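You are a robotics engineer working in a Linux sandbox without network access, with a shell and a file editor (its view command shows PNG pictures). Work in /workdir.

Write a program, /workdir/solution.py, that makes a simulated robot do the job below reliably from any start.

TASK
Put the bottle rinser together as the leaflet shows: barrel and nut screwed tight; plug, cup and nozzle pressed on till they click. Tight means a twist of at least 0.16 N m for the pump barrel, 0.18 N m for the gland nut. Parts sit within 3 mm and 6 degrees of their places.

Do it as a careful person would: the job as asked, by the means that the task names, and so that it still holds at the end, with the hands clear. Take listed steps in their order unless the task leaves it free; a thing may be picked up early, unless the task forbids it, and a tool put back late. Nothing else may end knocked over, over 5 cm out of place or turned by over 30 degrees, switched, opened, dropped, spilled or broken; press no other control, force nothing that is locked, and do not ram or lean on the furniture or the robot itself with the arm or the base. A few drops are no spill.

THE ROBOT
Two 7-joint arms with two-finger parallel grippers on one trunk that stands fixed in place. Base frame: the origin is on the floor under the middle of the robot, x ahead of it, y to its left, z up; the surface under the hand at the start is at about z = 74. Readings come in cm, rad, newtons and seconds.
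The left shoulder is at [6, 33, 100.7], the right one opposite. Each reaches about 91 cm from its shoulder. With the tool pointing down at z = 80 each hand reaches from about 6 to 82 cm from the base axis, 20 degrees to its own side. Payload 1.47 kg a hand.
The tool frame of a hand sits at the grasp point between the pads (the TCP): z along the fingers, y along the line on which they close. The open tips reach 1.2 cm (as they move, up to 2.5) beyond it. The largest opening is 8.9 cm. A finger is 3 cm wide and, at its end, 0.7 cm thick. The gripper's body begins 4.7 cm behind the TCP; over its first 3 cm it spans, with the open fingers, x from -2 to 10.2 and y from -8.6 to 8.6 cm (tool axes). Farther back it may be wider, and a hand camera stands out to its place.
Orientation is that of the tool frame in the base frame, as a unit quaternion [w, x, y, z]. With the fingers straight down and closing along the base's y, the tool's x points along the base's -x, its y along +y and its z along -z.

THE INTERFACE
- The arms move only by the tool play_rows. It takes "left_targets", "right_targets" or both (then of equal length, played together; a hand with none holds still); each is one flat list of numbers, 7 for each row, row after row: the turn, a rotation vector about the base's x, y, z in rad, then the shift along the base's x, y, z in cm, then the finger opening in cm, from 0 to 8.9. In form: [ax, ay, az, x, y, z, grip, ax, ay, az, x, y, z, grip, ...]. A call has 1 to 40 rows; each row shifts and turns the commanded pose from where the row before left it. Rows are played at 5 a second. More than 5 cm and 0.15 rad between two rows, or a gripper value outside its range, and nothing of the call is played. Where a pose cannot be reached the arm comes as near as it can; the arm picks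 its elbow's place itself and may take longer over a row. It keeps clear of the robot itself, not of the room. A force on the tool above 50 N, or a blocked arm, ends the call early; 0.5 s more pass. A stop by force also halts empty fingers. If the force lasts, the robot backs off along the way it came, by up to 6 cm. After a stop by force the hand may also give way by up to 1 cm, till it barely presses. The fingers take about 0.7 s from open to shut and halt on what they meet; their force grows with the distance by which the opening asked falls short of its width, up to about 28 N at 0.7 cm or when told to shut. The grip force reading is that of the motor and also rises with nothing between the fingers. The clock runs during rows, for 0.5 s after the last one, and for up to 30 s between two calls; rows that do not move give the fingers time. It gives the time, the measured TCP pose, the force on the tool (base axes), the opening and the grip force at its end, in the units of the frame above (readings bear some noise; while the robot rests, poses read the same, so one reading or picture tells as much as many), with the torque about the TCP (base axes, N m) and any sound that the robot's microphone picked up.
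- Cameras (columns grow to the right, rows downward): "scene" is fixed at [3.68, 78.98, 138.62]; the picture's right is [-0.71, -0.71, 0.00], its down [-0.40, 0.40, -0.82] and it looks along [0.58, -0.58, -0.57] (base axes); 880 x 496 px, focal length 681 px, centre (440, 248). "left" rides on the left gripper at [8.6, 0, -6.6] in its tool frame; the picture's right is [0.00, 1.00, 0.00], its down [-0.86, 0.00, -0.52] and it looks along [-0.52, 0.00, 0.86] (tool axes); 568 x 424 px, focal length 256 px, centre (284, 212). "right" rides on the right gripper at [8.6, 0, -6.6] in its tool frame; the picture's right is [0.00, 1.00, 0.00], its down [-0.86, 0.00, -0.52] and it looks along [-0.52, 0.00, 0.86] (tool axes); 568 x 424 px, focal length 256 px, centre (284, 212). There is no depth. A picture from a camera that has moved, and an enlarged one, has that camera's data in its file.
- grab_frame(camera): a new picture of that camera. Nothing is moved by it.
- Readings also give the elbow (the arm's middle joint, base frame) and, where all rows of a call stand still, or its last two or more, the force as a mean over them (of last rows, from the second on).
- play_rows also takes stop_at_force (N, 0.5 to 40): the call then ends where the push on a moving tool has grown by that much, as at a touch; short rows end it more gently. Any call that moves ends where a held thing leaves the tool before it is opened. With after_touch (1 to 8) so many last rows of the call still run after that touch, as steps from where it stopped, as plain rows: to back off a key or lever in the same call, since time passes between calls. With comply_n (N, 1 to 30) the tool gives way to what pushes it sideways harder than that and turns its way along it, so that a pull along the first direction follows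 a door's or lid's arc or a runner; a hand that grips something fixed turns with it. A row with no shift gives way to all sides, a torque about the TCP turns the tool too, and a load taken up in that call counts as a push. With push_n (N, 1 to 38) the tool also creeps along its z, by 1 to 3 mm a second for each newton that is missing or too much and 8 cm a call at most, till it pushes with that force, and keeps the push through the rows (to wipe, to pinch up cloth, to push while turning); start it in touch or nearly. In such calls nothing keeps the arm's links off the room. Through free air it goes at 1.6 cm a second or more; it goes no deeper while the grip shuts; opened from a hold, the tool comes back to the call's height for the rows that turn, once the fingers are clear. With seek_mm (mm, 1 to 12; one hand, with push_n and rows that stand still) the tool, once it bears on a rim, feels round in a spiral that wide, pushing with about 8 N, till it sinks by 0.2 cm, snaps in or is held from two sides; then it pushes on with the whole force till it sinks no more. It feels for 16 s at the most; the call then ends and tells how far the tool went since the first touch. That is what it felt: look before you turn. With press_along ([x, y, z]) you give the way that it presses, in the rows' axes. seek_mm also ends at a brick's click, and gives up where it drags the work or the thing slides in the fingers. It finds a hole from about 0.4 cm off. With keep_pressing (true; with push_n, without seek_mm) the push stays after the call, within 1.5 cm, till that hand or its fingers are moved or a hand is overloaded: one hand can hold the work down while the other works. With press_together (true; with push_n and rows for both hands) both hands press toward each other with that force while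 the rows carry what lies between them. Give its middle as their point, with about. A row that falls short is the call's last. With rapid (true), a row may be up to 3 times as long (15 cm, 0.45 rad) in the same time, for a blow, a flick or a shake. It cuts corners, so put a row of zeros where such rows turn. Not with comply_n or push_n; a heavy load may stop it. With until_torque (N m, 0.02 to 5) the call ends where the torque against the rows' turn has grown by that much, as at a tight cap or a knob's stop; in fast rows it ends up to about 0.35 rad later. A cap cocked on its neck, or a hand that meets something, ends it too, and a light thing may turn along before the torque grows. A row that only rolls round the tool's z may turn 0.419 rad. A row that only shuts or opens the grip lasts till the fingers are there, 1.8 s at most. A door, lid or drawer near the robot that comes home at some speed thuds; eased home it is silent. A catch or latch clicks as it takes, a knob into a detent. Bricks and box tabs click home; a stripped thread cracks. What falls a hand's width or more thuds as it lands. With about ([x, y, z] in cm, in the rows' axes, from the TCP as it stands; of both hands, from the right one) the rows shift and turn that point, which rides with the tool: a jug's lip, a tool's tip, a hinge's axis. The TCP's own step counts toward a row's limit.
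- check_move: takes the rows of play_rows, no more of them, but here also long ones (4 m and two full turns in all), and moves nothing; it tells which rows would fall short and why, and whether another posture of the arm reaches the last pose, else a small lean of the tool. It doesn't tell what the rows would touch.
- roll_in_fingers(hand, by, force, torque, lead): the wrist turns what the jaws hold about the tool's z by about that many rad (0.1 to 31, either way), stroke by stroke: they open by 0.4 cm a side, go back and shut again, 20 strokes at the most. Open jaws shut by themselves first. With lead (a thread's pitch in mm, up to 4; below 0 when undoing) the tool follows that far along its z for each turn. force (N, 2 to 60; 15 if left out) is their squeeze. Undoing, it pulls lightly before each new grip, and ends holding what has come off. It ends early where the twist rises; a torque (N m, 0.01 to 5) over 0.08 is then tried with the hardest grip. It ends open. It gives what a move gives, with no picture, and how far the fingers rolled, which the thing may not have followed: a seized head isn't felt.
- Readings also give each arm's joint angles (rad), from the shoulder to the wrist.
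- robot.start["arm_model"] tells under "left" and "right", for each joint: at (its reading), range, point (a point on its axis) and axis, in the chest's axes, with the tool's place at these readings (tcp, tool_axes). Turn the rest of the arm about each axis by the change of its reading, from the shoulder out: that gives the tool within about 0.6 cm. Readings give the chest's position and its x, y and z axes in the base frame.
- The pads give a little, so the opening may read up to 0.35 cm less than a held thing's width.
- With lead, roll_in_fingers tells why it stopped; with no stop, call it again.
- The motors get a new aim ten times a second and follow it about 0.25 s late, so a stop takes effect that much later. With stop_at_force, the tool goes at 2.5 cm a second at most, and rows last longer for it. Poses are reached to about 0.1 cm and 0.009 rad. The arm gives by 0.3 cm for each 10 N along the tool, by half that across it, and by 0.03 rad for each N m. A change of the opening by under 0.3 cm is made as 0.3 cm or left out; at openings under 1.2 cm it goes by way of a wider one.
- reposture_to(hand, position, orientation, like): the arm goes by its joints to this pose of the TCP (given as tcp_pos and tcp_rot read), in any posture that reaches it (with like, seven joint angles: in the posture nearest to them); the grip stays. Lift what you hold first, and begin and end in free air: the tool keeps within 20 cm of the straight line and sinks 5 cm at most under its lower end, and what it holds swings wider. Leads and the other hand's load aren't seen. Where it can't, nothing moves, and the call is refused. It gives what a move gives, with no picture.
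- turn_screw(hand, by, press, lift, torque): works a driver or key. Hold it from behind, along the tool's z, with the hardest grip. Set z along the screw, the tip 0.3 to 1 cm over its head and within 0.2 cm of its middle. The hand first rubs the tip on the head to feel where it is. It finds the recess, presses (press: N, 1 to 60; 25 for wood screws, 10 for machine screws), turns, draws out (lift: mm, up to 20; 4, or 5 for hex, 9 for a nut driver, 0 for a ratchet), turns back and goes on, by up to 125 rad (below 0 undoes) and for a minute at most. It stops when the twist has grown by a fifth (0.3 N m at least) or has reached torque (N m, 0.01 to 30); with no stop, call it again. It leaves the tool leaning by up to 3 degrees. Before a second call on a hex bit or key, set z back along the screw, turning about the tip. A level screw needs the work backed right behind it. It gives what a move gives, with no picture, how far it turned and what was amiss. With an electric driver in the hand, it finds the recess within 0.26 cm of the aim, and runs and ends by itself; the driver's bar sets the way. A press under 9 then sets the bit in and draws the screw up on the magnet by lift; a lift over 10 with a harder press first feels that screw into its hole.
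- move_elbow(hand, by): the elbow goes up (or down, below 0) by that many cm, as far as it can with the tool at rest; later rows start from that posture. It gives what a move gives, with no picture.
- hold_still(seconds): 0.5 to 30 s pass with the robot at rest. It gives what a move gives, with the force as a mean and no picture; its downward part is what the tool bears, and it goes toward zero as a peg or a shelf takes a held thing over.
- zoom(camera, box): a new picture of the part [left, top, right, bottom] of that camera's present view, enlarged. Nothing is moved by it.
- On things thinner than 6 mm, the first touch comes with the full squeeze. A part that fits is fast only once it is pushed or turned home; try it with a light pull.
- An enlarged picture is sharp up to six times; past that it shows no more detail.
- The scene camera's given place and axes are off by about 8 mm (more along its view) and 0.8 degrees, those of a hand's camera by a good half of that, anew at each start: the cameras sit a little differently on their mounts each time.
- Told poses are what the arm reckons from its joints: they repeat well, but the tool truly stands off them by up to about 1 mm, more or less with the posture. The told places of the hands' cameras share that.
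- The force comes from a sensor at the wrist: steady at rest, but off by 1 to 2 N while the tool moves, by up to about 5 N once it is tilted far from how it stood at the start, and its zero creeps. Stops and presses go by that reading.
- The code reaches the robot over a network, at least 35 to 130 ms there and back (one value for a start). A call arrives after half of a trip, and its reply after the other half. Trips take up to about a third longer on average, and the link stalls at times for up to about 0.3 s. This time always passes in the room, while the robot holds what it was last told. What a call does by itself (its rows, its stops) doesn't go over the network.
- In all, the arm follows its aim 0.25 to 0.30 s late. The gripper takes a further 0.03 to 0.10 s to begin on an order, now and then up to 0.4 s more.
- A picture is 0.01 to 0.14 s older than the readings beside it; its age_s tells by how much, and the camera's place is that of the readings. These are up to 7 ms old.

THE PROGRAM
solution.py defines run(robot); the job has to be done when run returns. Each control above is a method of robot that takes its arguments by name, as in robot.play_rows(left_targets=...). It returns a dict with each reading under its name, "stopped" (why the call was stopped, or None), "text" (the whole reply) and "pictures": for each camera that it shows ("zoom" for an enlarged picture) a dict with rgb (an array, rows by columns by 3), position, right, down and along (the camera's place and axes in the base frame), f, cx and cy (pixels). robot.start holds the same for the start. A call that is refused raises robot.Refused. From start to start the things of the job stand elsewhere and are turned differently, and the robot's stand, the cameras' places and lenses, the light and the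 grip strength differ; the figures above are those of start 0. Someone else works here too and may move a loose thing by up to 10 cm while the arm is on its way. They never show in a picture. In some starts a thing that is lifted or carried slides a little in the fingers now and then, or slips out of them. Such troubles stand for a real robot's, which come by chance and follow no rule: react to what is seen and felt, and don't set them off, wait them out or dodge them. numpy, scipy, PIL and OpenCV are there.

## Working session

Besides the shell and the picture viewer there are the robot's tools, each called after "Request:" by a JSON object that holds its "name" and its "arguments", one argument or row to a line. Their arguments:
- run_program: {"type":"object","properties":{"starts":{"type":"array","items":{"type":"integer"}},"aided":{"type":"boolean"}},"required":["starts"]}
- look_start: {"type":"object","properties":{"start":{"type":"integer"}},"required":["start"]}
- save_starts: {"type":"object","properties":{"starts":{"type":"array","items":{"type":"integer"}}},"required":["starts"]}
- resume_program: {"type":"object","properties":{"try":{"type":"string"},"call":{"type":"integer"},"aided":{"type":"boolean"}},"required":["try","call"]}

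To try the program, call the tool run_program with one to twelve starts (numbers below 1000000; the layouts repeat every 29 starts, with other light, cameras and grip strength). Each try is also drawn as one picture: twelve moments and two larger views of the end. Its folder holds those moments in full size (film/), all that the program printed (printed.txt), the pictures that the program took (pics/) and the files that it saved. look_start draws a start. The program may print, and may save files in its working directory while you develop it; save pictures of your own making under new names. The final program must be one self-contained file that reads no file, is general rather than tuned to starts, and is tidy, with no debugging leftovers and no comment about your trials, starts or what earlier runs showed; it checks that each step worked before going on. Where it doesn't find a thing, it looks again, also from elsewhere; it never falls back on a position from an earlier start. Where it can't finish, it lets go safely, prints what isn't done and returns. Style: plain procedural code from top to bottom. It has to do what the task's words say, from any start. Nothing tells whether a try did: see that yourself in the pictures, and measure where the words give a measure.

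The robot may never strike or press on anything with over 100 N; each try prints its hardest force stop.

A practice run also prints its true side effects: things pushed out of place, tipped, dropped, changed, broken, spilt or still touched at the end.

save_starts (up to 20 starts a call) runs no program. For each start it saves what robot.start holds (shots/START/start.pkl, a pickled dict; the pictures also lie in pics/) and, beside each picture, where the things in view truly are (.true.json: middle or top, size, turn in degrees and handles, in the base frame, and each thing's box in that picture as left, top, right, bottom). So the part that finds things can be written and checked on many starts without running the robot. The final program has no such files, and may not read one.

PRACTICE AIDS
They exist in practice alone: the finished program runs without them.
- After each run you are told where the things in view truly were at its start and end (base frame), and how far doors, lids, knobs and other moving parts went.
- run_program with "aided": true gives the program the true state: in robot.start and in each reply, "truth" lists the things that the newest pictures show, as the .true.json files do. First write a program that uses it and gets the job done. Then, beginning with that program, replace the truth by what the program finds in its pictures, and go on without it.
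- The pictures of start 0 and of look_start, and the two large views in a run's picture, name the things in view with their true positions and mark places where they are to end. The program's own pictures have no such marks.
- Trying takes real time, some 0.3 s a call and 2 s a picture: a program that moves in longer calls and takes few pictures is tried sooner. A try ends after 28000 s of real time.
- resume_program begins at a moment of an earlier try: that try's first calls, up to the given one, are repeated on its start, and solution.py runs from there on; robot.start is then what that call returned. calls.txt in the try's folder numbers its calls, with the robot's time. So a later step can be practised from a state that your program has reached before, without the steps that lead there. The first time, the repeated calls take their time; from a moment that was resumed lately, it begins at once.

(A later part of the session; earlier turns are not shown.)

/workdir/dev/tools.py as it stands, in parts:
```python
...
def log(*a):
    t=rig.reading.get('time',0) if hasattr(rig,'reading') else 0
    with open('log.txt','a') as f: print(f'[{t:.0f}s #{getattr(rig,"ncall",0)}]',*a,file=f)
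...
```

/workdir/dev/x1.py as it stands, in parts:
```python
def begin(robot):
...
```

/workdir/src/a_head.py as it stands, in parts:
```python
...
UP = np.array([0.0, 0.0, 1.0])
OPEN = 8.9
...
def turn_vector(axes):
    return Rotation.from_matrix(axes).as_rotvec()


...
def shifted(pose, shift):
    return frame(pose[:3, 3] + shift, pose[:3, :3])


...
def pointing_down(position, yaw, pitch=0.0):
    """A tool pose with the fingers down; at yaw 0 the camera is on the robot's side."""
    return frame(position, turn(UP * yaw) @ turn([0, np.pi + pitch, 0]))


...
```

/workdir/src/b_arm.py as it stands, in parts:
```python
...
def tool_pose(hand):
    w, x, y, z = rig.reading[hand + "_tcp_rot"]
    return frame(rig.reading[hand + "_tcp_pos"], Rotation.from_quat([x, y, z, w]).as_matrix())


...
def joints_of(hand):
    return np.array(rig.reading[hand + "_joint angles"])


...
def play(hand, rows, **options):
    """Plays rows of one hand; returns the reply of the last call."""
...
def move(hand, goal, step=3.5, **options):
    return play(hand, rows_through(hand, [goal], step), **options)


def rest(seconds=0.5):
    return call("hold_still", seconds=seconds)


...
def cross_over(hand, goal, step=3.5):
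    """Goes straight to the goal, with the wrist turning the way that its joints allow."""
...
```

```bash
cd /workdir && ls && ls src dev runs && cat src/a_head.py
```

```text
dev
pics
runs
shots
solution.py
src
start0
tmp
dev:
base.py
e1.py
e2.py
e3.py
e4.py
e5.py
eng.py
g1.py
g2.py
k1.py
kin.py
mont.py
tools.py
x1.py

runs:
002_start0
003_start0
004_start0
005_start0
006_start0
007_start0

src:
a_head.py
b_arm.py
c_fit.py
"""Puts the bottle rinser together in the order of its leaflet.

Lengths are in cm, angles in rad, forces in N. A pose is a 4 x 4 matrix; a part's pose has its
origin in the middle of its foot and its z along its axis.
"""
from types import SimpleNamespace

import cv2
import numpy as np
from scipy.spatial.transform import Rotation

HANDS = ("left", "right")
UP = np.array([0.0, 0.0, 1.0])
OPEN = 8.9
CAMERA_PITCH = np.radians(31.17)

# Sections of the parts as (radius, height), running counter-clockwise round the material.
SECTIONS = {
    "bowl": [(0, .3), (7.3, .3), (7.78, .8), (8.68, 5.7), (8.98, 5.7), (8.98, 6), (8.38, 6),
             (7.45, 1.0), (7.2, .8), (2.2, .8), (2.2, 1.22), (2.07, 1.35), (1.09, 1.35),
             (1.09, 3.15), (1.03, 3.2), (0, 2.8)],
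    "drain": [(.6, 0), (1, 0), (1, .8), (.7, .8), (.6, .7)],
    "strainer": [(2.305, 0), (2.695, 0), (2.695, 2.4), (2.305, 2.4)],
    "plug": [(0, 0), (.48, 0), (.565, .1), (.565, .7), (.898, .7), (.898, 2.29), (.82, 2.37),
             (0, 2.37)],
    "seal": [(1.193, 0), (1.798, 0), (1.798, .45), (1.745, .5), (1.193, .5)],
    "barrel": [(1.16, 0), (1.71, 0), (1.71, 2.3), (1.71, 6.22), (1.42, 6.22), (1.42, 7.5),
               (1.27, 7.5), (1.16, 7.39)],
    "ball": [(.7 * np.sin(a), .7 - .7 * np.cos(a)) for a in np.linspace(0, np.pi, 7)],
    "spring": [(.9, 0), (1.075, 0), (1.075, 4.5), (.9, 4.5)],
    "plunger": [(0, 0), (1.11, 0), (1.11, .87), (.598, .87), (.598, 4.7), (.445, 4.7),
                (.445, 9.38), (.32, 9.48), (0, 9.48)],
    "bush": [(.665, 0), (1.112, 0), (1.112, .6), (1.456, .6), (1.456, .81), (1.405, .86),
             (.905, .86), (.905, 2.13), (.855, 2.18), (.665, 2.18)],
    "nut": [(1.5, 0), (2.103, 0), (2.103, 1.53), (2.05, 1.58), (.975, 1.58), (.975, 1.2),
            (1.5, 1.2)],
    "grid": [(7.56, 0), (8.2, 0), (8.2, .6), (8.96, .6), (8.96, .93), (7.56, .93)],
    "hub": [(2.34, .6), (2.75, .6), (2.75, 2.38), (2.34, 2.38)],
    "cup": [(.49, 0), (.955, 0), (.955, 1.2), (2.703, 2.41), (2.703, 3.62), (2.446, 3.62),
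            (2.446, 2.58), (.49, 1.41)],
    "nozzle": [(0, 0), (.853, 0), (.853, 1.77), (.4, 2.6), (.149, 2.6), (0, 2.6)],
}
SECTIONS = {name: np.array(s + s[:1], float).round(4) for name, s in SECTIONS.items()}

rig = SimpleNamespace()


class Trouble(Exception):
    """A step did not work out."""


# ---------------------------------------------------------------- geometry

def unit(vectors):
    return vectors / np.maximum(np.linalg.norm(vectors, axis=-1, keepdims=True), 1e-9)


def turn(vector):
    return cv2.Rodrigues(np.array(vector, float))[0]


def turn_vector(axes):
    return Rotation.from_matrix(axes).as_rotvec()


def frame(position=(0, 0, 0), axes=np.eye(3)):
    pose = np.eye(4)
    pose[:3, :3], pose[:3, 3] = axes, position
    return pose


def inverse(pose):
    return frame(-pose[:3, 3] @ pose[:3, :3], pose[:3, :3].T)


def carry(pose, points):
    """Points given in the pose's frame, in the frame that the pose is given in."""
    return np.asarray(points, float) @ pose[:3, :3].T + pose[:3, 3]


def shifted(pose, shift):
    return frame(pose[:3, 3] + shift, pose[:3, :3])


def heading(azimuth):
    return np.array([np.cos(azimuth), np.sin(azimuth), 0.0])


def tipped(axis):
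    """The shortest turn that takes the vertical to this axis."""
    hinge = np.cross(UP, axis) + [1e-8, 0, 0]
    return turn(hinge / np.linalg.norm(hinge) * np.arccos(np.clip(axis[2], -1, 1)))


def tilt_of(pose):
    return np.arccos(np.clip(pose[2, 2], -1, 1))


def height_of(name):
    return SECTIONS["hub" if name == "grid" else name][:, 1].max()


def radius_of(name):
    return SECTIONS[name][:, 0].max()


def middle_of(name, pose):
    return carry(pose, UP * height_of(name) / 2)


def lowest_of(name, pose):
    radii, heights = SECTIONS[name].T
    return pose[2, 3] + (heights * pose[2, 2] - radii * np.sin(tilt_of(pose))).min()


def pointing_down(position, yaw, pitch=0.0):
    """A tool pose with the fingers down; at yaw 0 the camera is on the robot's side."""
    return frame(position, turn(UP * yaw) @ turn([0, np.pi + pitch, 0]))


def tip_reach(opening):
    """How far the finger tips stand beyond the TCP; they swing on a parallel linkage."""
    return np.sqrt(5.5 ** 2 - (opening / 2 - 0.9) ** 2) - 3.0


def finger_boxes(opening):
    """Both fingers' pads, backs and links as (low corner, high corner) in the tool frame."""
    side, tip = opening / 2, tip_reach(opening)
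    one = np.array([[(-1.5, side, tip - 3.9), (1.5, side + 0.7, tip)],
                    [(-0.9, side + 0.7, tip - 3.9), (0.9, side + 1.25, tip - 0.6)],
                    [(-1.6, side, -4.7), (1.6, side + 1.6, tip - 3.7)],
                    [(-1.6, side, -8.0), (1.6, 5.6 + 0.34 * opening, min(tip - 5.6, -3.6))]])
    return np.concatenate([one, np.sort(one * [1, -1, 1], axis=1)])
```

```bash
cd /workdir && cat src/b_arm.py && cat src/c_fit.py
```

```text
# ---------------------------------------------------------------- arms

def call(control, **arguments):
    reply = getattr(rig.robot, control)(**arguments)
    rig.reading.update(reply)
    return reply


def tool_pose(hand):
    w, x, y, z = rig.reading[hand + "_tcp_rot"]
    return frame(rig.reading[hand + "_tcp_pos"], Rotation.from_quat([x, y, z, w]).as_matrix())


def opening_of(hand):
    return rig.reading[hand + "_finger_gap"]


def joints_of(hand):
    return np.array(rig.reading[hand + "_joint angles"])


def shoulder_of(hand):
    return carry(rig.chest, rig.arms[hand]["point"][0])


def arm_pose(hand, joints):
    """The tool's pose, and a point on and the direction of each joint's axis."""
    arm = rig.arms[hand]
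    axes, origin = rig.chest[:3, :3], rig.chest[:3, 3]
    points, directions = [], []
    for point, axis, change in zip(arm["point"], arm["axis"], joints - arm["at"]):
        points.append(origin + axes @ point)
        directions.append(axes @ axis)
        axes = axes @ turn(axis * change)
        origin = points[-1] - axes @ point
    tool = frame(origin + axes @ arm["tcp"], axes @ arm["tool_axes"].T)
    return tool, np.array(points), np.array(directions)


def posture_for(hand, goal):
    """Joint angles with the elbow up that reach the goal with room to spare, or None."""
    arm = rig.arms[hand]
    sense = np.sign(arm["axis"][0][2])
    flange = carry(goal, [0, 0, -24.7]) - shoulder_of(hand)
    if np.linalg.norm(flange) > 73:
        return None
    joints = np.array([sense * np.arctan2(flange[1], flange[0]), 0.4, 0, 1.6, 0, 1.1, 0])
    axes = arm_pose(hand, joints)[0][:3, :3]
    joints[6] = sense * np.arctan2(goal[:3, 0] @ axes[:, 1], goal[:3, 0] @ axes[:, 0])
    for _ in range(30):
        tool, points, directions = arm_pose(hand, joints)
        error = np.r_[goal[:3, 3] - tool[:3, 3], 20 * turn_vector(goal[:3, :3] @ tool[:3, :3].T)]
        if np.abs(error).max() < 0.02:
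            break
        slopes = np.r_[np.cross(directions, tool[:3, 3] - points).T, 20 * directions.T]
        slopes[:, 2] = 0
        step = slopes.T @ np.linalg.solve(slopes @ slopes.T + 0.5 * np.eye(6), error)
        joints += step * min(1, 0.4 / max(np.abs(step).max(), 1e-9))
    else:
        return None
    joints[6] = (joints[6] + np.pi) % (2 * np.pi) - np.pi
    spare = np.minimum(joints - arm["range"][:, 0], arm["range"][:, 1] - joints)
    if spare.min() < 0.15 or joints[3] < 0.7 or joints[5] < 0.25:
        return None
    return joints


def rows_through(hand, poses, step):
    rows, last = [], tool_pose(hand)
    for pose in poses:
        swing = turn_vector(pose[:3, :3] @ last[:3, :3].T)
        shift = pose[:3, 3] - last[:3, 3]
        count = int(np.ceil(max(np.linalg.norm(shift) / step, np.linalg.norm(swing) / 0.14, 1)))
        rows += [np.r_[swing / count, shift / count, rig.grip[hand]]] * count
        last = pose
    return rows


def play(hand, rows, **options):
    """Plays rows of one hand; returns the reply of the last call."""
    for first in range(0, len(rows), 40):
        targets = np.ravel(rows[first:first + 40]).tolist()
        reply = call("play_rows", **{hand + "_targets": targets}, **options)
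        if reply["stopped"]:
            break
    return reply


def move(hand, goal, step=3.5, **options):
    return play(hand, rows_through(hand, [goal], step), **options)


def rest(seconds=0.5):
    return call("hold_still", seconds=seconds)


def force_on(hand):
    return np.array(rest(0.6)[hand + "_mean force"])


def still_rows(hand, count):
    return [np.r_[np.zeros(6), rig.grip[hand]]] * count


def set_grip(hand, opening):
    rig.grip[hand] = float(np.clip(opening, 0, OPEN))
    return play(hand, still_rows(hand, 2))


def settle(hand, goal, point=(0, 0, 0), within=0.025):
    """Goes to the goal and takes out what is left of the error at this point of the tool."""
    for _ in range(4):
        move(hand, goal, step=2.0)
        rest()
        if np.linalg.norm(carry(tool_pose(hand), point) - carry(goal, point)) < within:
            break


def reposture(hand, goal, joints):
    x, y, z, w = Rotation.from_matrix(goal[:3, :3]).as_quat().tolist()
    call("reposture_to", hand=hand, position=goal[:3, 3].tolist(), orientation=[w, x, y, z],
         like=joints.tolist())


def cross_over(hand, goal, step=3.5):
    """Goes straight to the goal, with the wrist turning the way that its joints allow."""
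    start, first, last = tool_pose(hand), joints_of(hand), posture_for(hand, goal)
    if last is None:
        raise Trouble(f"the {hand} hand can't reach a pose")
    count = int(np.abs(last - first).max() / 0.5) + 1
    way = [frame(start[:3, 3] + share * (goal[:3, 3] - start[:3, 3]),
                 arm_pose(hand, first + share * (last - first))[0][:3, :3])
           for share in np.arange(1, count) / count]
    return play(hand, rows_through(hand, way + [goal], step))


# ---------------------------------------------------------------- pictures

def camera_pose(picture):
    left, _, right = np.linalg.svd(np.array([picture[k] for k in ("right", "down", "along")]).T)
    return frame(picture["position"], left @ right)


def view_of(hand, picture):
    """A hand camera's picture with its calibrated camera and the tool's pose."""
    tool = camera_pose(picture) @ inverse(rig.told_mount[hand])
    return SimpleNamespace(hand=hand, rgb=picture["rgb"], f=picture["f"], blurred={}, tool=tool,
                           centre=np.array([picture["cx"], picture["cy"]]) - 0.5,
                           camera=tool @ rig.mount[hand], opening=opening_of(hand))


def project(view, points):
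    local = carry(inverse(view.camera), points)
    return view.centre + view.f * local[..., :2] / np.maximum(local[..., 2:], 0.1)


def zoom_on(hand, middle, radius):
    """An enlarged picture that shows a ball of this radius round the middle."""
    size, f = rig.picture_size[hand], rig.focal[hand]
    local = carry(inverse(tool_pose(hand) @ rig.mount[hand]), middle)
    depth = max(local[2], 1.0)
    half = size * np.clip(f * radius * np.linalg.norm(local) / depth ** 2 / size[1], 1 / 12, 0.5)
    centre = np.clip(size / 2 + f * local[:2] / depth, half, size - half)
    box = np.clip(np.r_[centre - half, centre + half], 0, np.r_[size, size])
    return view_of(hand, call("zoom", camera=hand, box=box.tolist())["pictures"]["zoom"])


def blurred(view, sigma):
    level = int(np.clip(round(2 * np.log2(sigma / 0.7)), 0, 8))
    if level not in view.blurred:
        view.blurred[level] = cv2.GaussianBlur(view.rgb.astype(np.float32), (0, 0),
                                               0.7 * 2 ** (level / 2))
    return view.blurred[level]


def sample(image, pixels):
    return cv2.remap(image, pixels.astype(np.float32), None, cv2.INTER_LINEAR,
                     borderMode=cv2.BORDER_REPLICATE)


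# ---------------------------------------------------------------- fitting a part to its edges

def behind_section(section, points, eye):
    """Which points a body of revolution hides from the eye, all in the body's frame."""
    ray = eye - points
    rise = np.where(np.abs(ray[:, 2:]) < 1e-3, 1e-3, ray[:, 2:])
    (radius, height), (widen, climb) = section[:-1].T, np.diff(section, axis=0).T
    first, further = (height - points[:, 2:]) / rise, climb / rise
    x, y = points[:, :1] + first * ray[:, :1], points[:, 1:2] + first * ray[:, 1:2]
    dx, dy = further * ray[:, :1], further * ray[:, 1:2]
    a = dx * dx + dy * dy - widen * widen
    a = np.where(np.abs(a) < 1e-12, 1e-12, a)
    b = x * dx + y * dy - radius * widen
    square = b * b - a * (x * x + y * y - radius * radius)
    hidden = np.zeros(a.shape, bool)
    for sign in (-1, 1):
        share = (-b + sign * np.sqrt(np.maximum(square, 0))) / a
        along = first + share * further
        hidden |= (square > 0) & (share >= 0) & (share <= 1) & (along > 1e-4) & (along < 1)
    return hidden.any(axis=1)


def behind_fingers(view, points, margin=0.05):
    to_tool = inverse(view.tool)
    eye = carry(to_tool, view.camera[:3, 3])
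    ray = (carry(to_tool, points) - eye + 1e-9)[:, None, None]
    ends = (finger_boxes(view.opening) + [[-margin], [margin]] - eye) / ray
    enter, leave = ends.min(axis=2).max(axis=2), ends.max(axis=2).min(axis=2)
    return ((enter < leave) & (enter > 0) & (enter < 1)).any(axis=1)


def section_edges(section, eye):
    """Points and directions of a body's creases and outline that the eye sees, in its frame."""
    steps = np.diff(section, axis=0)
    normals = unit(np.c_[steps[:, 1], -steps[:, 0]])
    found = []
    for index, ((radius, height), (widen, climb)) in enumerate(zip(section, steps)):
        if radius > 0:
            angles = np.linspace(0, 2 * np.pi, int(np.clip(40 * radius, 24, 120)), endpoint=False)
            normal = unit(normals[index] + normals[index - 1] + 1e-6)
            found.append(np.c_[angles, np.tile([radius, height, *normal, 0, 1, 0],
                                               (len(angles), 1))])
        if climb > 0.2:
            cosine = (radius + widen * (eye[2] - height) / climb) / (np.hypot(*eye[:2]) + 1e-6)
            shares = np.linspace(0.1, 0.9, int(np.clip(7 * np.hypot(widen, climb), 2, 30)))
            for sign in (-1, 1) if abs(cosine) < 1 else ():
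                angle = np.arctan2(eye[1], eye[0]) + sign * np.arccos(cosine)
                found.append(np.c_[np.full(len(shares), angle),
                                   section[index] + shares[:, None] * steps[index],
                                   np.tile([*normals[index], widen, 0, climb], (len(shares), 1))])
    angles, radii, heights, outward, upward, *direction = np.concatenate(found).T[:, :, None]
    out = np.c_[np.cos(angles), np.sin(angles), 0 * angles]
    points = radii * out + heights * UP
    directions = direction[0] * out + direction[1] * np.cross(UP, out) + direction[2] * UP
    seen = ~behind_section(section, points + 0.006 * (outward * out + upward * UP), eye)
    return points[seen], unit(directions[seen])


def part_edges(name, eye):
    """The edges of a part that the eye sees, in the part's frame."""
    if name == "ball":
        angles = np.linspace(0, 2 * np.pi, 60, endpoint=False)
        ring = np.array([heading(a) for a in angles]) @ tipped(unit(eye - 0.7 * UP)).T
        return 0.7 * (UP + ring), np.cross(unit(eye), ring)
    points, directions = section_edges(SECTIONS[name], eye)
    if name == "grid":
        more = section_edges(SECTIONS["hub"], eye)
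        seen = ~behind_section(SECTIONS["hub"], points, eye) & (points[:, 2] > 0.5)
        return np.r_[points[seen], more[0]], np.r_[directions[seen], more[1]]
    return points, directions


def edges_in(view, name, pose, others=()):
    """The part's edges in the base frame, less those that are hidden or outside the picture."""
    eye = view.camera[:3, 3]
    points, directions = part_edges(name, carry(inverse(pose), eye))
    points, directions = carry(pose, points), directions @ pose[:3, :3].T
    pixels = project(view, points)
    seen = ((pixels > 3) & (pixels < np.array(view.rgb.shape[1::-1]) - 4)).all(axis=1)
    seen &= ~behind_fingers(view, points)
    for other, other_pose in others:
        to_other = inverse(other_pose)
        seen &= ~behind_section(SECTIONS[other], carry(to_other, points), carry(to_other, eye))
    return points[seen], directions[seen]


def match_edges(view, points, directions, reach):
    """Looks across each model edge for an edge of the picture, about this far.

    Gives the way across the edge in space, how far the picture's edge lies that way, and its
    strength from 0 to 1.
    """
    if not len(points):
        return np.zeros((0, 3)), np.zeros(0), np.zeros(0)
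    pixels = project(view, points)
    along = unit(project(view, points + 0.01 * directions) - pixels)
    across = np.c_[-along[:, 1], along[:, 0]]
    depth = (points - view.camera[:3, 3]) @ view.camera[:3, 2]
    slope = np.c_[across * view.f, -(across * (pixels - view.centre)).sum(axis=1)]
    slope = slope @ view.camera[:3, :3].T / depth[:, None]
    scale = np.linalg.norm(slope, axis=1)
    step = max(reach * np.median(scale) / 7, 0.5)
    offsets = np.arange(-9, 10) * step
    line = pixels[:, None] + across[:, None] * offsets[:, None]
    colours = np.mean([sample(blurred(view, 0.9 * step), line + along[:, None] * aside)
                       for aside in np.array([-1.5, 0, 1.5]) * max(step, 1.5)], axis=0)
    change = np.linalg.norm(colours[:, 2:] - colours[:, :-2], axis=2)
    before, here, after = change[:, :-2], change[:, 1:-1], change[:, 2:]
    where = offsets[2:-2] + step * (after - before) / np.maximum(4 * here - 2 * (after + before), 1e-6)
    strength = here ** 2 / (here ** 2 + 8 ** 2) * (here >= before) * (here >= after)
    best = (strength * here ** 0.3 * np.exp(-0.5 * (where / (3.5 * step)) ** 2)).argmax(axis=1)
    pick = np.arange(len(best)), best
    return slope / scale[:, None], np.where(strength[pick] > 0, where[pick], 0) / scale, strength[pick]


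def robust_step(slopes, misses, strengths, reach, slack, so_far):
    """The change of the unknowns that best removes the misses, with outliers weighed down."""
    change = np.zeros(len(slack))
    for tolerance in reach * np.array([1, 0.5, 0.33, 0.33]):
        weights = strengths / (1 + ((misses - slopes @ change) / tolerance) ** 2) ** 2 / (2 * reach) ** 2
        change = np.linalg.solve(slopes.T @ (slopes * weights[:, None]) + np.diag(slack ** -2.0),
                                 slopes.T @ (weights * misses) - so_far / slack ** 2)
    return change


def motion_slopes(points, ways, basis):
    """How far points go along their ways as they shift along and turn about the basis's axes."""
    return np.c_[ways @ basis[:3, :3], np.cross(points - basis[:3, 3], ways) @ basis[:3, :3]]


def nudge(change):
    return frame(change[:3], turn(change[3:]))


def fit(name, pose, views, reaches, slack, basis=None, others=()):
    """Moves a part's pose onto its edges in the views, looking less and less far.

    The slack says how freely it shifts along and turns about the axes of the basis.
    """
    basis = frame(middle_of(name, pose)) if basis is None else basis
    start, total = pose, np.zeros(6)
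    for reach in np.repeat(reaches, 2):
        slopes, misses, strengths = [], [], []
        for view in views:
            points, directions = edges_in(view, name, pose, others)
            ways, miss, strength = match_edges(view, points, directions, reach)
            slopes.append(motion_slopes(points, ways, basis @ frame(total[:3])))
            misses.append(miss)
            strengths.append(strength)
        total += robust_step(np.concatenate(slopes), np.concatenate(misses),
                             np.concatenate(strengths), reach, np.array(slack, float), total)
        pose = basis @ nudge(total) @ inverse(basis) @ start
    return pose


def agreement(name, pose, view, others=()):
    """The share of the part's visible edges that lie on an edge of the picture."""
    points, directions = edges_in(view, name, pose, others)
    if len(points) < 20:
        return 0.0
    tolerance = max(0.03, 1.2 * np.linalg.norm(pose[:3, 3] - view.camera[:3, 3]) / view.f)
    _, misses, strengths = match_edges(view, points, directions, 1.5 * tolerance)
    return float(np.mean(strengths * np.exp(-0.5 * (misses / tolerance) ** 2)))
```

```bash
cd /workdir && cat dev/tools.py dev/x1.py dev/e5.py
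```

```text
# ======================== development helpers
import pickle as _pk, time as _tm, os as _os, re as _re
from PIL import Image as _Im
np.set_printoptions(precision=3,suppress=True,linewidth=200)
_LOG=[]
def log(*a):
    t=rig.reading.get('time',0) if hasattr(rig,'reading') else 0
    with open('log.txt','a') as f: print(f'[{t:.0f}s #{getattr(rig,"ncall",0)}]',*a,file=f)
def overlay(view,items,name=None):
    im=view.rgb.copy()
    for it in items:
        P,_=edges_in(view,*it)
        for u in project(view,P): cv2.circle(im,(int(u[0]*16),int(u[1]*16)),10,(0,255,255),-1,cv2.LINE_AA,4)
    if name: _Im.fromarray(im).save(name+'.jpg',quality=90)
    return im
def keep(view,name):
    d=dict(vars(view)); d['blurred']={}; _pk.dump(d,open(name+'.pkl','wb'))
def loadview(f): return SimpleNamespace(**_pk.load(open(f,'rb')))
def brief(r,h):
    ex=[l for l in r['text'].split('\n') if not l.startswith(('chest','left_','right_','time','left joints','right joints'))]
    return f"{h} p{np.array(r[h+'_tcp_pos'])} F{r.get(h+'_mean force',r[h+'_contact_force'])} M{r[h+'_torque']} gap {r[h+'_finger_gap']} {r[h+'_finger_force']} "+' | '.join(ex)
def sheet(ims,path,cols=3,scale=1):
    ims=[cv2.resize(i,(int(568*scale),int(424*scale)),interpolation=cv2.INTER_AREA) for i in ims]
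    while len(ims)%cols: ims.append(np.zeros_like(ims[0]))
    _Im.fromarray(np.vstack([np.hstack(ims[j:j+cols]) for j in range(0,len(ims),cols)])).save(path)

def begin(robot):
    start = robot.start if 'arm_model' in robot.start else _pk.load(open('/workdir/shots/0/start.pkl','rb'))
    rig.robot, rig.reading = robot, dict(start)
    rig.chest = frame(start["chest position"], np.array(start["chest axes"]).T)
    rig.arms = {h: {k: np.array(v, float) for k, v in start["arm_model"][h].items()} for h in HANDS}
    rig.grip = dict.fromkeys(HANDS, OPEN)
    rig.told_mount, rig.mount, rig.focal, rig.picture_size = {}, {}, {}, {}
    for hand in HANDS:
        picture = start["pictures"][hand]
        axes = turn([0, -CAMERA_PITCH, 0]) @ turn(UP * np.pi / 2)
        tool = frame(start[hand + "_tcp_pos"], camera_pose(picture)[:3, :3] @ axes.T)
        rig.told_mount[hand] = rig.mount[hand] = inverse(tool) @ camera_pose(picture)
        rig.focal[hand], rig.picture_size[hand] = picture["f"], np.array(picture["rgb"].shape[1::-1])
    rig.reading.update(robot.start)
_call0=call
def call(control,**a):
    r=_call0(control,**a); rig.ncall=getattr(rig,'ncall',0)+1
    h=a.get('hand') or ('left' if 'left_targets' in a else 'right' if 'right_targets' in a else None)
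    if h and 'time' in r and (r['stopped'] or len(a)>1 and control!='reposture_to' or 'sound' in r['text']):
        log('   ',control,{k:v for k,v in a.items() if 'targets' not in k},brief(r,h))
    return r
def aim_at(target,dist,yaw,pitch):
    T=pointing_down([0,0,0],yaw,pitch); C=T@rig.mount['left']
    return shifted(T,np.array(target)-dist*C[:3,2]-C[:3,3])
def calibrate(hand,bowl):
    side=1 if hand=='left' else -1
    away=bowl[:3,3]-shoulder_of(hand); base=np.arctan2(away[1],away[0]); views=[]
    for yaw,pitch,dist in ((0.5,0,24),(1.5,-0.25,30),(1.5,0.3,24),(2.5,0,32),(3.5,0,24),(4.5,0,26)):
        g=aim_at(bowl[:3,3]+3*UP,dist,base+side*yaw,pitch)
        if posture_for(hand,g) is None: log('skip',yaw); continue
        cross_over(hand,g); rest(0.8); views.append(zoom_on(hand,bowl[:3,3]+4*UP,10))
    total=np.zeros(9); m0=rig.mount[hand]; b0=bowl; slack=np.array([.5]*3+[.01]*3+[1,1,1.])
    for reach in np.repeat([0.8,0.4,0.2,0.1,0.05],2):
        S=[];Ms=[];W=[]
        for v in views:
            P,D=edges_in(v,'bowl',bowl); ways,miss,st=match_edges(v,P,D,reach)
            S.append(np.c_[-motion_slopes(P,ways,v.camera),ways]);Ms.append(miss);W.append(st)
        total+=robust_step(np.concatenate(S),np.concatenate(Ms),np.concatenate(W),reach,slack,total)
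        rig.mount[hand]=m0@nudge(total[:6]); bowl=shifted(b0,total[6:])
        for v in views: v.camera=v.tool@rig.mount[hand]
    log('calib',hand,total[:6],bowl[:3,3],[round(agreement('bowl',bowl,v),2) for v in views])
    for k,v in enumerate(views):
        keep(v,f'cal_{hand}_{k}'); log('    alone',fit('bowl',bowl,[v],[0.1,0.05],[1,1,1,1e-4,1e-4,1e-4])[:3,3]-bowl[:3,3])
    overlay(views[0],[('bowl',bowl)],'cal_'+hand)
    return bowl
PARK={'left':pointing_down([28,42,100],1.4),'right':pointing_down([28,-42,100],-1.4)}
def up(hand,z):
    T=tool_pose(hand); move(hand,shifted(T,UP*(z-T[2,3])))
def park(hand):
    up(hand,max(98,tool_pose(hand)[2,3])); cross_over(hand,PARK[hand])
def run(robot):
    begin(robot)
    for h in HANDS: reposture(h,PARK[h],posture_for(h,PARK[h]))
    bowl=calibrate('left',frame([59.6,23.6,74]))
    g=pointing_down(bowl[:3,3]+4.1*UP,0.8)
    cross_over('left',shifted(g,10*UP)); set_grip('left',4); move('left',g,2); set_grip('left',0)
    move('left',shifted(g,4*UP),1); move('left',pointing_down([40,23,82],0.8)); move('left',pointing_down([37,3,82],0.4))
    move('left',pointing_down([37,3,77.8],0.4),1,stop_at_force=4); set_grip('left',4); up('left',92); set_grip('left',OPEN)
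    bowl=frame([37,3,74.1])
    m=rig.mount['left']; rig.mount['left']=rig.told_mount['left']
    bl=calibrate('left',bowl)
    # touch the table, and try fine positioning
    for h,xy in (('left',[36,22]),('right',[36,-18])):
        g=pointing_down([*xy,80],0.6 if h=='left' else -0.6)
        cross_over(h,shifted(g,12*UP)); set_grip(h,1.8); move(h,g)
        for d in ([0,0,0],[0,0,0],[0.05,0,0],[0,0.05,0],[0.2,0.1,0],[0,0,0]):
            g=shifted(g,d); r=move(h,g); a=tool_pose(h); rest(); b=tool_pose(h); rest(); c=zoom_on(h,g[:3,3],3).tool
            log('fine',d,a[:3,3]-g[:3,3],b[:3,3]-g[:3,3],c[:3,3]-g[:3,3],np.degrees(turn_vector(c[:3,:3]@g[:3,:3].T)))
        move(h,shifted(g,-3*UP)); move(h,shifted(g,-4*UP),0.1,stop_at_force=2); log('touch',h,force_on(h),tool_pose(h)[2,3]-tip_reach(opening_of(h)))
        for k in range(3): play(h,[np.r_[0,0,0,0,0,0.04,1.8]]); log('touch',h,force_on(h),tool_pose(h)[2,3]-tip_reach(opening_of(h)))
        up(h,95); set_grip(h,OPEN)
        if h=='left': park(h)
    br=calibrate('right',bowl); park('right')
    _pk.dump((rig.mount,bl,br),open('/workdir/tmp/cal0.pkl','wb'))
```

View /workdir/start0/pics/000_scene.png

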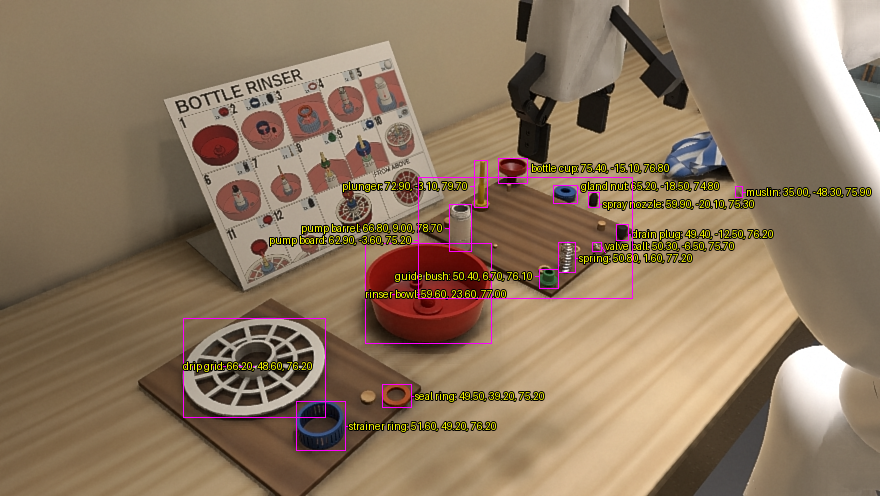

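```bash
cd /workdir && ls runs/007_start0 runs/005_start0 runs/004_start0 | head -120; cat runs/007_start0/log.txt | grep -E "fine|touch" | cut -c1-200; ls shots/0; cat shots/0/*left*.true.json 2>/dev/null | head -c 1500
```

```text
runs/004_start0:
boss_42.pkl
boss_42.png
boss_60.pkl
boss_60.png
boss_85.pkl
boss_85.png
bottle_cup_15.pkl
bottle_cup_15.png
bottle_cup_60.pkl
bottle_cup_60.png
bowl_42.pkl
bowl_42.png
bowl_5.pkl
bowl_5.png
bowl_60.pkl
bowl_60.png
bowl_85.pkl
bowl_85.png
calls.txt
drain_42.pkl
drain_42.png
drain_60.pkl
drain_60.png
drain_85.pkl
drain_85.png
drain_plug_15.pkl
drain_plug_15.png
drain_plug_60.pkl
drain_plug_60.png
drip_grid_15.pkl
drip_grid_15.png
drip_grid_60.pkl
drip_grid_60.png
film
film.png
gland_nut_15.pkl
gland_nut_15.png
gland_nut_60.pkl
gland_nut_60.png
guide_bush_15.pkl
guide_bush_15.png
guide_bush_60.pkl
guide_bush_60.png
pics
plunger_15.pkl
plunger_15.png
plunger_60.pkl
plunger_60.png
printed.txt
pump_barrel_15.pkl
pump_barrel_15.png
pump_barrel_60.pkl
pump_barrel_60.png
seal_ring_15.pkl
seal_ring_15.png
seal_ring_60.pkl
seal_ring_60.png
solution.py
spray_nozzle_15.pkl
spray_nozzle_15.png
spray_nozzle_60.pkl
spray_nozzle_60.png
spring_15.pkl
spring_15.png
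spring_60.pkl
spring_60.png
strainer_ring_15.pkl
strainer_ring_15.png
strainer_ring_60.pkl
strainer_ring_60.png
valve_ball_15.pkl
valve_ball_15.png
valve_ball_60.pkl
valve_ball_60.png

runs/005_start0:
boss_left_0.pkl
boss_left_0.png
boss_left_1.pkl
boss_left_1.png
boss_left_10.pkl
boss_left_10.png
boss_left_2.pkl
boss_left_2.png
boss_left_3.pkl
boss_left_3.png
boss_left_4.pkl
boss_left_4.png
boss_left_5.pkl
boss_left_5.png
boss_left_6.pkl
boss_left_6.png
boss_left_7.pkl
boss_left_7.png
boss_left_8.pkl
boss_left_8.png
boss_left_9.pkl
boss_left_9.png
bottle_cup_right_0.pkl
bottle_cup_right_0.png
bottle_cup_right_1.pkl
bottle_cup_right_1.png
bottle_cup_right_2.pkl
bottle_cup_right_2.png
bottle_cup_right_3.pkl
bottle_cup_right_3.png
calls.txt
drain_left_0.pkl
drain_left_0.png
drain_left_1.pkl
drain_left_1.png
drain_left_10.pkl
drain_left_10.png
drain_left_2.pkl
drain_left_2.png
drain_left_3.pkl
drain_left_3.png
drain_left_4.pkl
drain_left_4.png
[88s #56] fine [0, 0, 0] [0.04 0.   0.08] [0.03 0.   0.06] [ 0.089 -0.047  0.065] [-0.309  0.302 -0.182]
[91s #60] fine [0, 0, 0] [-0.04  0.09 -0.03] [-0.02  0.09 -0.02] [ 0.034  0.02  -0.038] [-0.315 -0.406 -0.197]
[94s #64] fine [0.05, 0, 0] [ 0.01 -0.02 -0.03] [ 0.01 -0.01 -0.03] [ 0.093 -0.047 -0.05 ] [ 0.047 -0.064  0.289]
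[97s #68] fine [0, 0.05, 0] [ 0.02 -0.08  0.11] [ 0.02 -0.07  0.1 ] [ 0.082 -0.097  0.068] [ 0.041 -0.053 -0.193]
[100s #72] fine [0.2, 0.1, 0] [-0.01  0.01 -0.05] [-0.02 -0.01 -0.04] [ 0.046 -0.032 -0.049] [-0.071  0.17   0.038]
[103s #76] fine [0, 0, 0] [-0.02 -0.01 -0.04] [-0.02 -0.01 -0.04] [ 0.047 -0.033 -0.049] [-0.076  0.166  0.036]
[107s #79] touch left [ 0.47 -0.36  0.41] 74.06003636375658
[109s #81] touch left [ 0.31 -0.37  0.32] 74.06003636375658
[111s #83] touch left [ 0.25 -0.13  0.1 ] 74.14003636375658
[113s #85] touch left [ 0.27 -0.09  0.1 ] 74.14003636375658
[129s #96] fine [0, 0, 0] [-0.02  0.03  0.02] [0.01 0.03 0.03] [0.028 0.076 0.034] [-0.143 -0.27  -0.097]
[132s #100] fine [0, 0, 0] [0.02 0.02 0.04] [0.01 0.02 0.03] [0.04  0.064 0.024] [0.183 0.069 0.392]
[135s #104] fine [0.05, 0, 0] [ 0.   -0.06  0.02] [ 0.02 -0.06  0.02] [ 0.07  -0.007  0.035] [ 0.192  0.054 -0.115]
[138s #108] fine [0, 0.05, 0] [-0.05 -0.04 -0.08] [-0.04 -0.04 -0.08] [-0.001 -0.    -0.061] [-0.167 -0.3   -0.126]
[140s #112] fine [0.2, 0.1, 0] [0.01 0.08 0.04] [-0.01  0.07  0.02] [0.011 0.103 0.047] [ 0.185  0.051 -0.108]
[143s #116] fine [0, 0, 0] [ 0.04 -0.    0.01] [0.03 0.01 0.  ] [0.078 0.042 0.044] [ 0.199  0.06  -0.125]
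[147s #119] touch right [0.12 0.06 0.37] 74.03003636375658
[149s #121] touch right [0.02 0.11 0.25] 74.03003636375658
[151s #123] touch right [0.15 0.04 0.36] 74.12003636375658
[153s #125] touch right [0.16 0.04 0.37] 74.12003636375658
pics
start.pkl
```

```bash
cd /workdir && cat > dev/e6.py <<'EOF'
def run(robot):
    begin(robot)
    h='left'
    g=pointing_down([37,3,88],0.6)
    cross_over(h,shifted(g,8*UP)); move(h,g); rest(); p0=tool_pose(h); cmd=np.zeros(6)
    def st(d,n=1):
        nonlocal cmd
        d=np.array(d,float); cmd=cmd+d
        play(h,[np.r_[d/n,OPEN]]*n); T=tool_pose(h)
        e=np.r_[turn_vector(T[:3,:3]@p0[:3,:3].T),T[:3,3]-p0[:3,3]]
        log('st',d[3:],np.degrees(d[:3]),'err',e[3:]-cmd[3:],np.degrees(e[:3]-cmd[:3]),joints_of(h))
    for ax in (4,3):
        for s in [1]*8+[-1]*8:
            d=np.zeros(6); d[ax]=0.03*s; st(d)
    for s in [1]*5+[-1]*5:
        d=np.zeros(6); d[0]=0.002*s; st(d)
    for k in range(6): st([0,0,0,0,0,-0.4],2)
    for k in range(4): st([0,0,0,0,0,1],2); st([0,0,0,0,0,-1],2)
    for k in range(4): st([0,0,0,0,0,0],2)
EOF
cat > mk.sh <<'EOF'
#!/bin/sh
cd /workdir
cat src/a_head.py src/b_arm.py src/c_fit.py dev/tools.py dev/x1.py "$@" > solution.py
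EOF
chmod +x mk.sh; ./mk.sh dev/e6.py
```

```text
(no output)
```

Request:
{"name": "resume_program", "arguments": {
  "try": "007_start0",
  "call": 147
}}

```text
start 0: the program crashed; ended at 184 s after 0 calls; force stops 0; side effects: none; picture: runs/008_start0/film.png
truly, at the start (base frame, cm): rinser bowl middle [59.6, 23.6, 77.0], turned -3.0 degrees; strainer ring middle [51.6, 49.2, 76.2], turned -166.0 degrees; seal ring middle [49.5, 39.2, 75.2], turned 151.0 degrees; valve ball middle [50.3, -6.5, 75.7], turned 16.0 degrees; spring middle [50.8, 1.6, 77.2], turned 90.0 degrees; plunger middle [72.9, -3.1, 79.7], turned 92.0 degrees; guide bush middle [50.4, 6.7, 76.1], turned 131.0 degrees; drip grid middle [66.2, 48.6, 76.2], turned 96.0 degrees; drain plug middle [49.4, -12.5, 76.2], turned 104.0 degrees; pump barrel middle [66.8, 9.0, 78.7], turned -173.0 degrees; gland nut middle [65.2, -18.5, 74.8], turned -101.0 degrees; bottle cup middle [75.4, -15.1, 76.8], turned -84.0 degrees; spray nozzle middle [59.9, -20.1, 75.3], turned -49.0 degrees; pump board middle [62.9, -3.6, 75.2], turned -88.0 degrees; muslin middle [35.0, -48.3, 75.9], its own corners [[25.5, -52.3, 74.1], [29.8, -45.0, 74.1], [40.3, -45.8, 74.1], [34.4, -55.4, 74.2]], 23% lying open
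truly, at the end (base frame, cm): rinser bowl middle [36.8, 2.9, 77.0], turned -27.0 degrees; strainer ring middle [51.6, 49.2, 76.2], turned -166.0 degrees; seal ring middle [49.5, 39.2, 75.2], turned 151.0 degrees; valve ball middle [50.3, -6.5, 75.7], turned 16.0 degrees; spring middle [50.8, 1.6, 77.2], turned 90.0 degrees; plunger middle [72.9, -3.1, 79.7], turned 92.0 degrees; guide bush middle [50.4, 6.7, 76.1], turned 131.0 degrees; drip grid middle [66.2, 48.6, 76.2], turned 96.0 degrees; drain plug middle [49.4, -12.5, 76.2], turned 104.0 degrees; pump barrel middle [66.8, 9.0, 78.7], turned -173.0 degrees; gland nut middle [65.2, -18.5, 74.8], turned -101.0 degrees; bottle cup middle [75.4, -15.1, 76.8], turned -84.0 degrees; spray nozzle middle [59.9, -20.1, 75.3], turned -49.0 degrees; muslin middle [35.0, -48.3, 75.9], its own corners [[25.5, -52.3, 74.1], [29.8, -45.0, 74.1], [40.3, -45.8, 74.1], [34.4, -55.4, 74.2]], 23% lying open; blue glass cloth middle [52.6, -50.7, 76.0], its own corners [[52.3, -51.0, 74.1], [57.0, -39.0, 75.8], [57.8, -43.5, 77.1], [42.7, -56.3, 74.1]], 22% lying open; grid board middle [61.7, 48.1, 74.8], turned -84.0 degrees
Traceback (most recent call last):
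  File "solution.py", line 558, in run
    begin(robot)
    ~~~~~^^^^^^^
  File "solution.py", line 515, in begin
    picture = start["pictures"][hand]
              ~~~~~~~~~~~~~~~~~^^^^^^
KeyError: 'left'
```

```bash
cd /workdir && sed -i "s/start = robot.start if 'arm_model' in robot.start else/start = robot.start if 'left' in robot.start.get('pictures',{}) else/" dev/x1.py && sed -i 's/np.radians(31.17)/np.radians(31.146)/' src/a_head.py && ./mk.sh dev/e6.py
```

```text
(no output)
```

Request:
{"name": "resume_program", "arguments": {
  "try": "007_start0",
  "call": 147
}}

```text
start 0: the program ran to its end; ended at 240 s after 63 calls; force stops 0; side effects: none; picture: runs/009_start0/film.png
truly, at the start (base frame, cm): rinser bowl middle [59.6, 23.6, 77.0], turned -3.0 degrees; strainer ring middle [51.6, 49.2, 76.2], turned -166.0 degrees; seal ring middle [49.5, 39.2, 75.2], turned 151.0 degrees; valve ball middle [50.3, -6.5, 75.7], turned 16.0 degrees; spring middle [50.8, 1.6, 77.2], turned 90.0 degrees; plunger middle [72.9, -3.1, 79.7], turned 92.0 degrees; guide bush middle [50.4, 6.7, 76.1], turned 131.0 degrees; drip grid middle [66.2, 48.6, 76.2], turned 96.0 degrees; drain plug middle [49.4, -12.5, 76.2], turned 104.0 degrees; pump barrel middle [66.8, 9.0, 78.7], turned -173.0 degrees; gland nut middle [65.2, -18.5, 74.8], turned -101.0 degrees; bottle cup middle [75.4, -15.1, 76.8], turned -84.0 degrees; spray nozzle middle [59.9, -20.1, 75.3], turned -49.0 degrees; pump board middle [62.9, -3.6, 75.2], turned -88.0 degrees; muslin middle [35.0, -48.3, 75.9], its own corners [[25.5, -52.3, 74.1], [29.8, -45.0, 74.1], [40.3, -45.8, 74.1], [34.4, -55.4, 74.2]], 23% lying open
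truly, at the end (base frame, cm): rinser bowl middle [36.8, 2.9, 77.0], turned -27.0 degrees; strainer ring middle [51.6, 49.2, 76.2], turned -166.0 degrees; seal ring middle [49.5, 39.2, 75.2], turned 151.0 degrees; valve ball middle [50.3, -6.5, 75.7], turned 16.0 degrees; spring middle [50.8, 1.6, 77.2], turned 90.0 degrees; plunger middle [72.9, -3.1, 79.7], turned 92.0 degrees; guide bush middle [50.4, 6.7, 76.1], turned 131.0 degrees; drip grid middle [66.2, 48.6, 76.2], turned 96.0 degrees; drain plug middle [49.4, -12.5, 76.2], turned 104.0 degrees; pump barrel middle [66.8, 9.0, 78.7], turned -173.0 degrees; gland nut middle [65.2, -18.5, 74.8], turned -101.0 degrees; bottle cup middle [75.4, -15.1, 76.8], turned -84.0 degrees; spray nozzle middle [59.9, -20.1, 75.3], turned -49.0 degrees; muslin middle [35.0, -48.3, 75.9], its own corners [[25.5, -52.3, 74.1], [29.8, -45.0, 74.1], [40.3, -45.8, 74.1], [34.4, -55.4, 74.2]], 23% lying open; pump board middle [62.9, -3.6, 75.2], turned -88.0 degrees; blue glass cloth middle [52.6, -50.7, 76.0], its own corners [[52.3, -51.0, 74.1], [57.0, -39.0, 75.8], [57.8, -43.5, 77.1], [42.7, -56.3, 74.1]], 22% lying open
```

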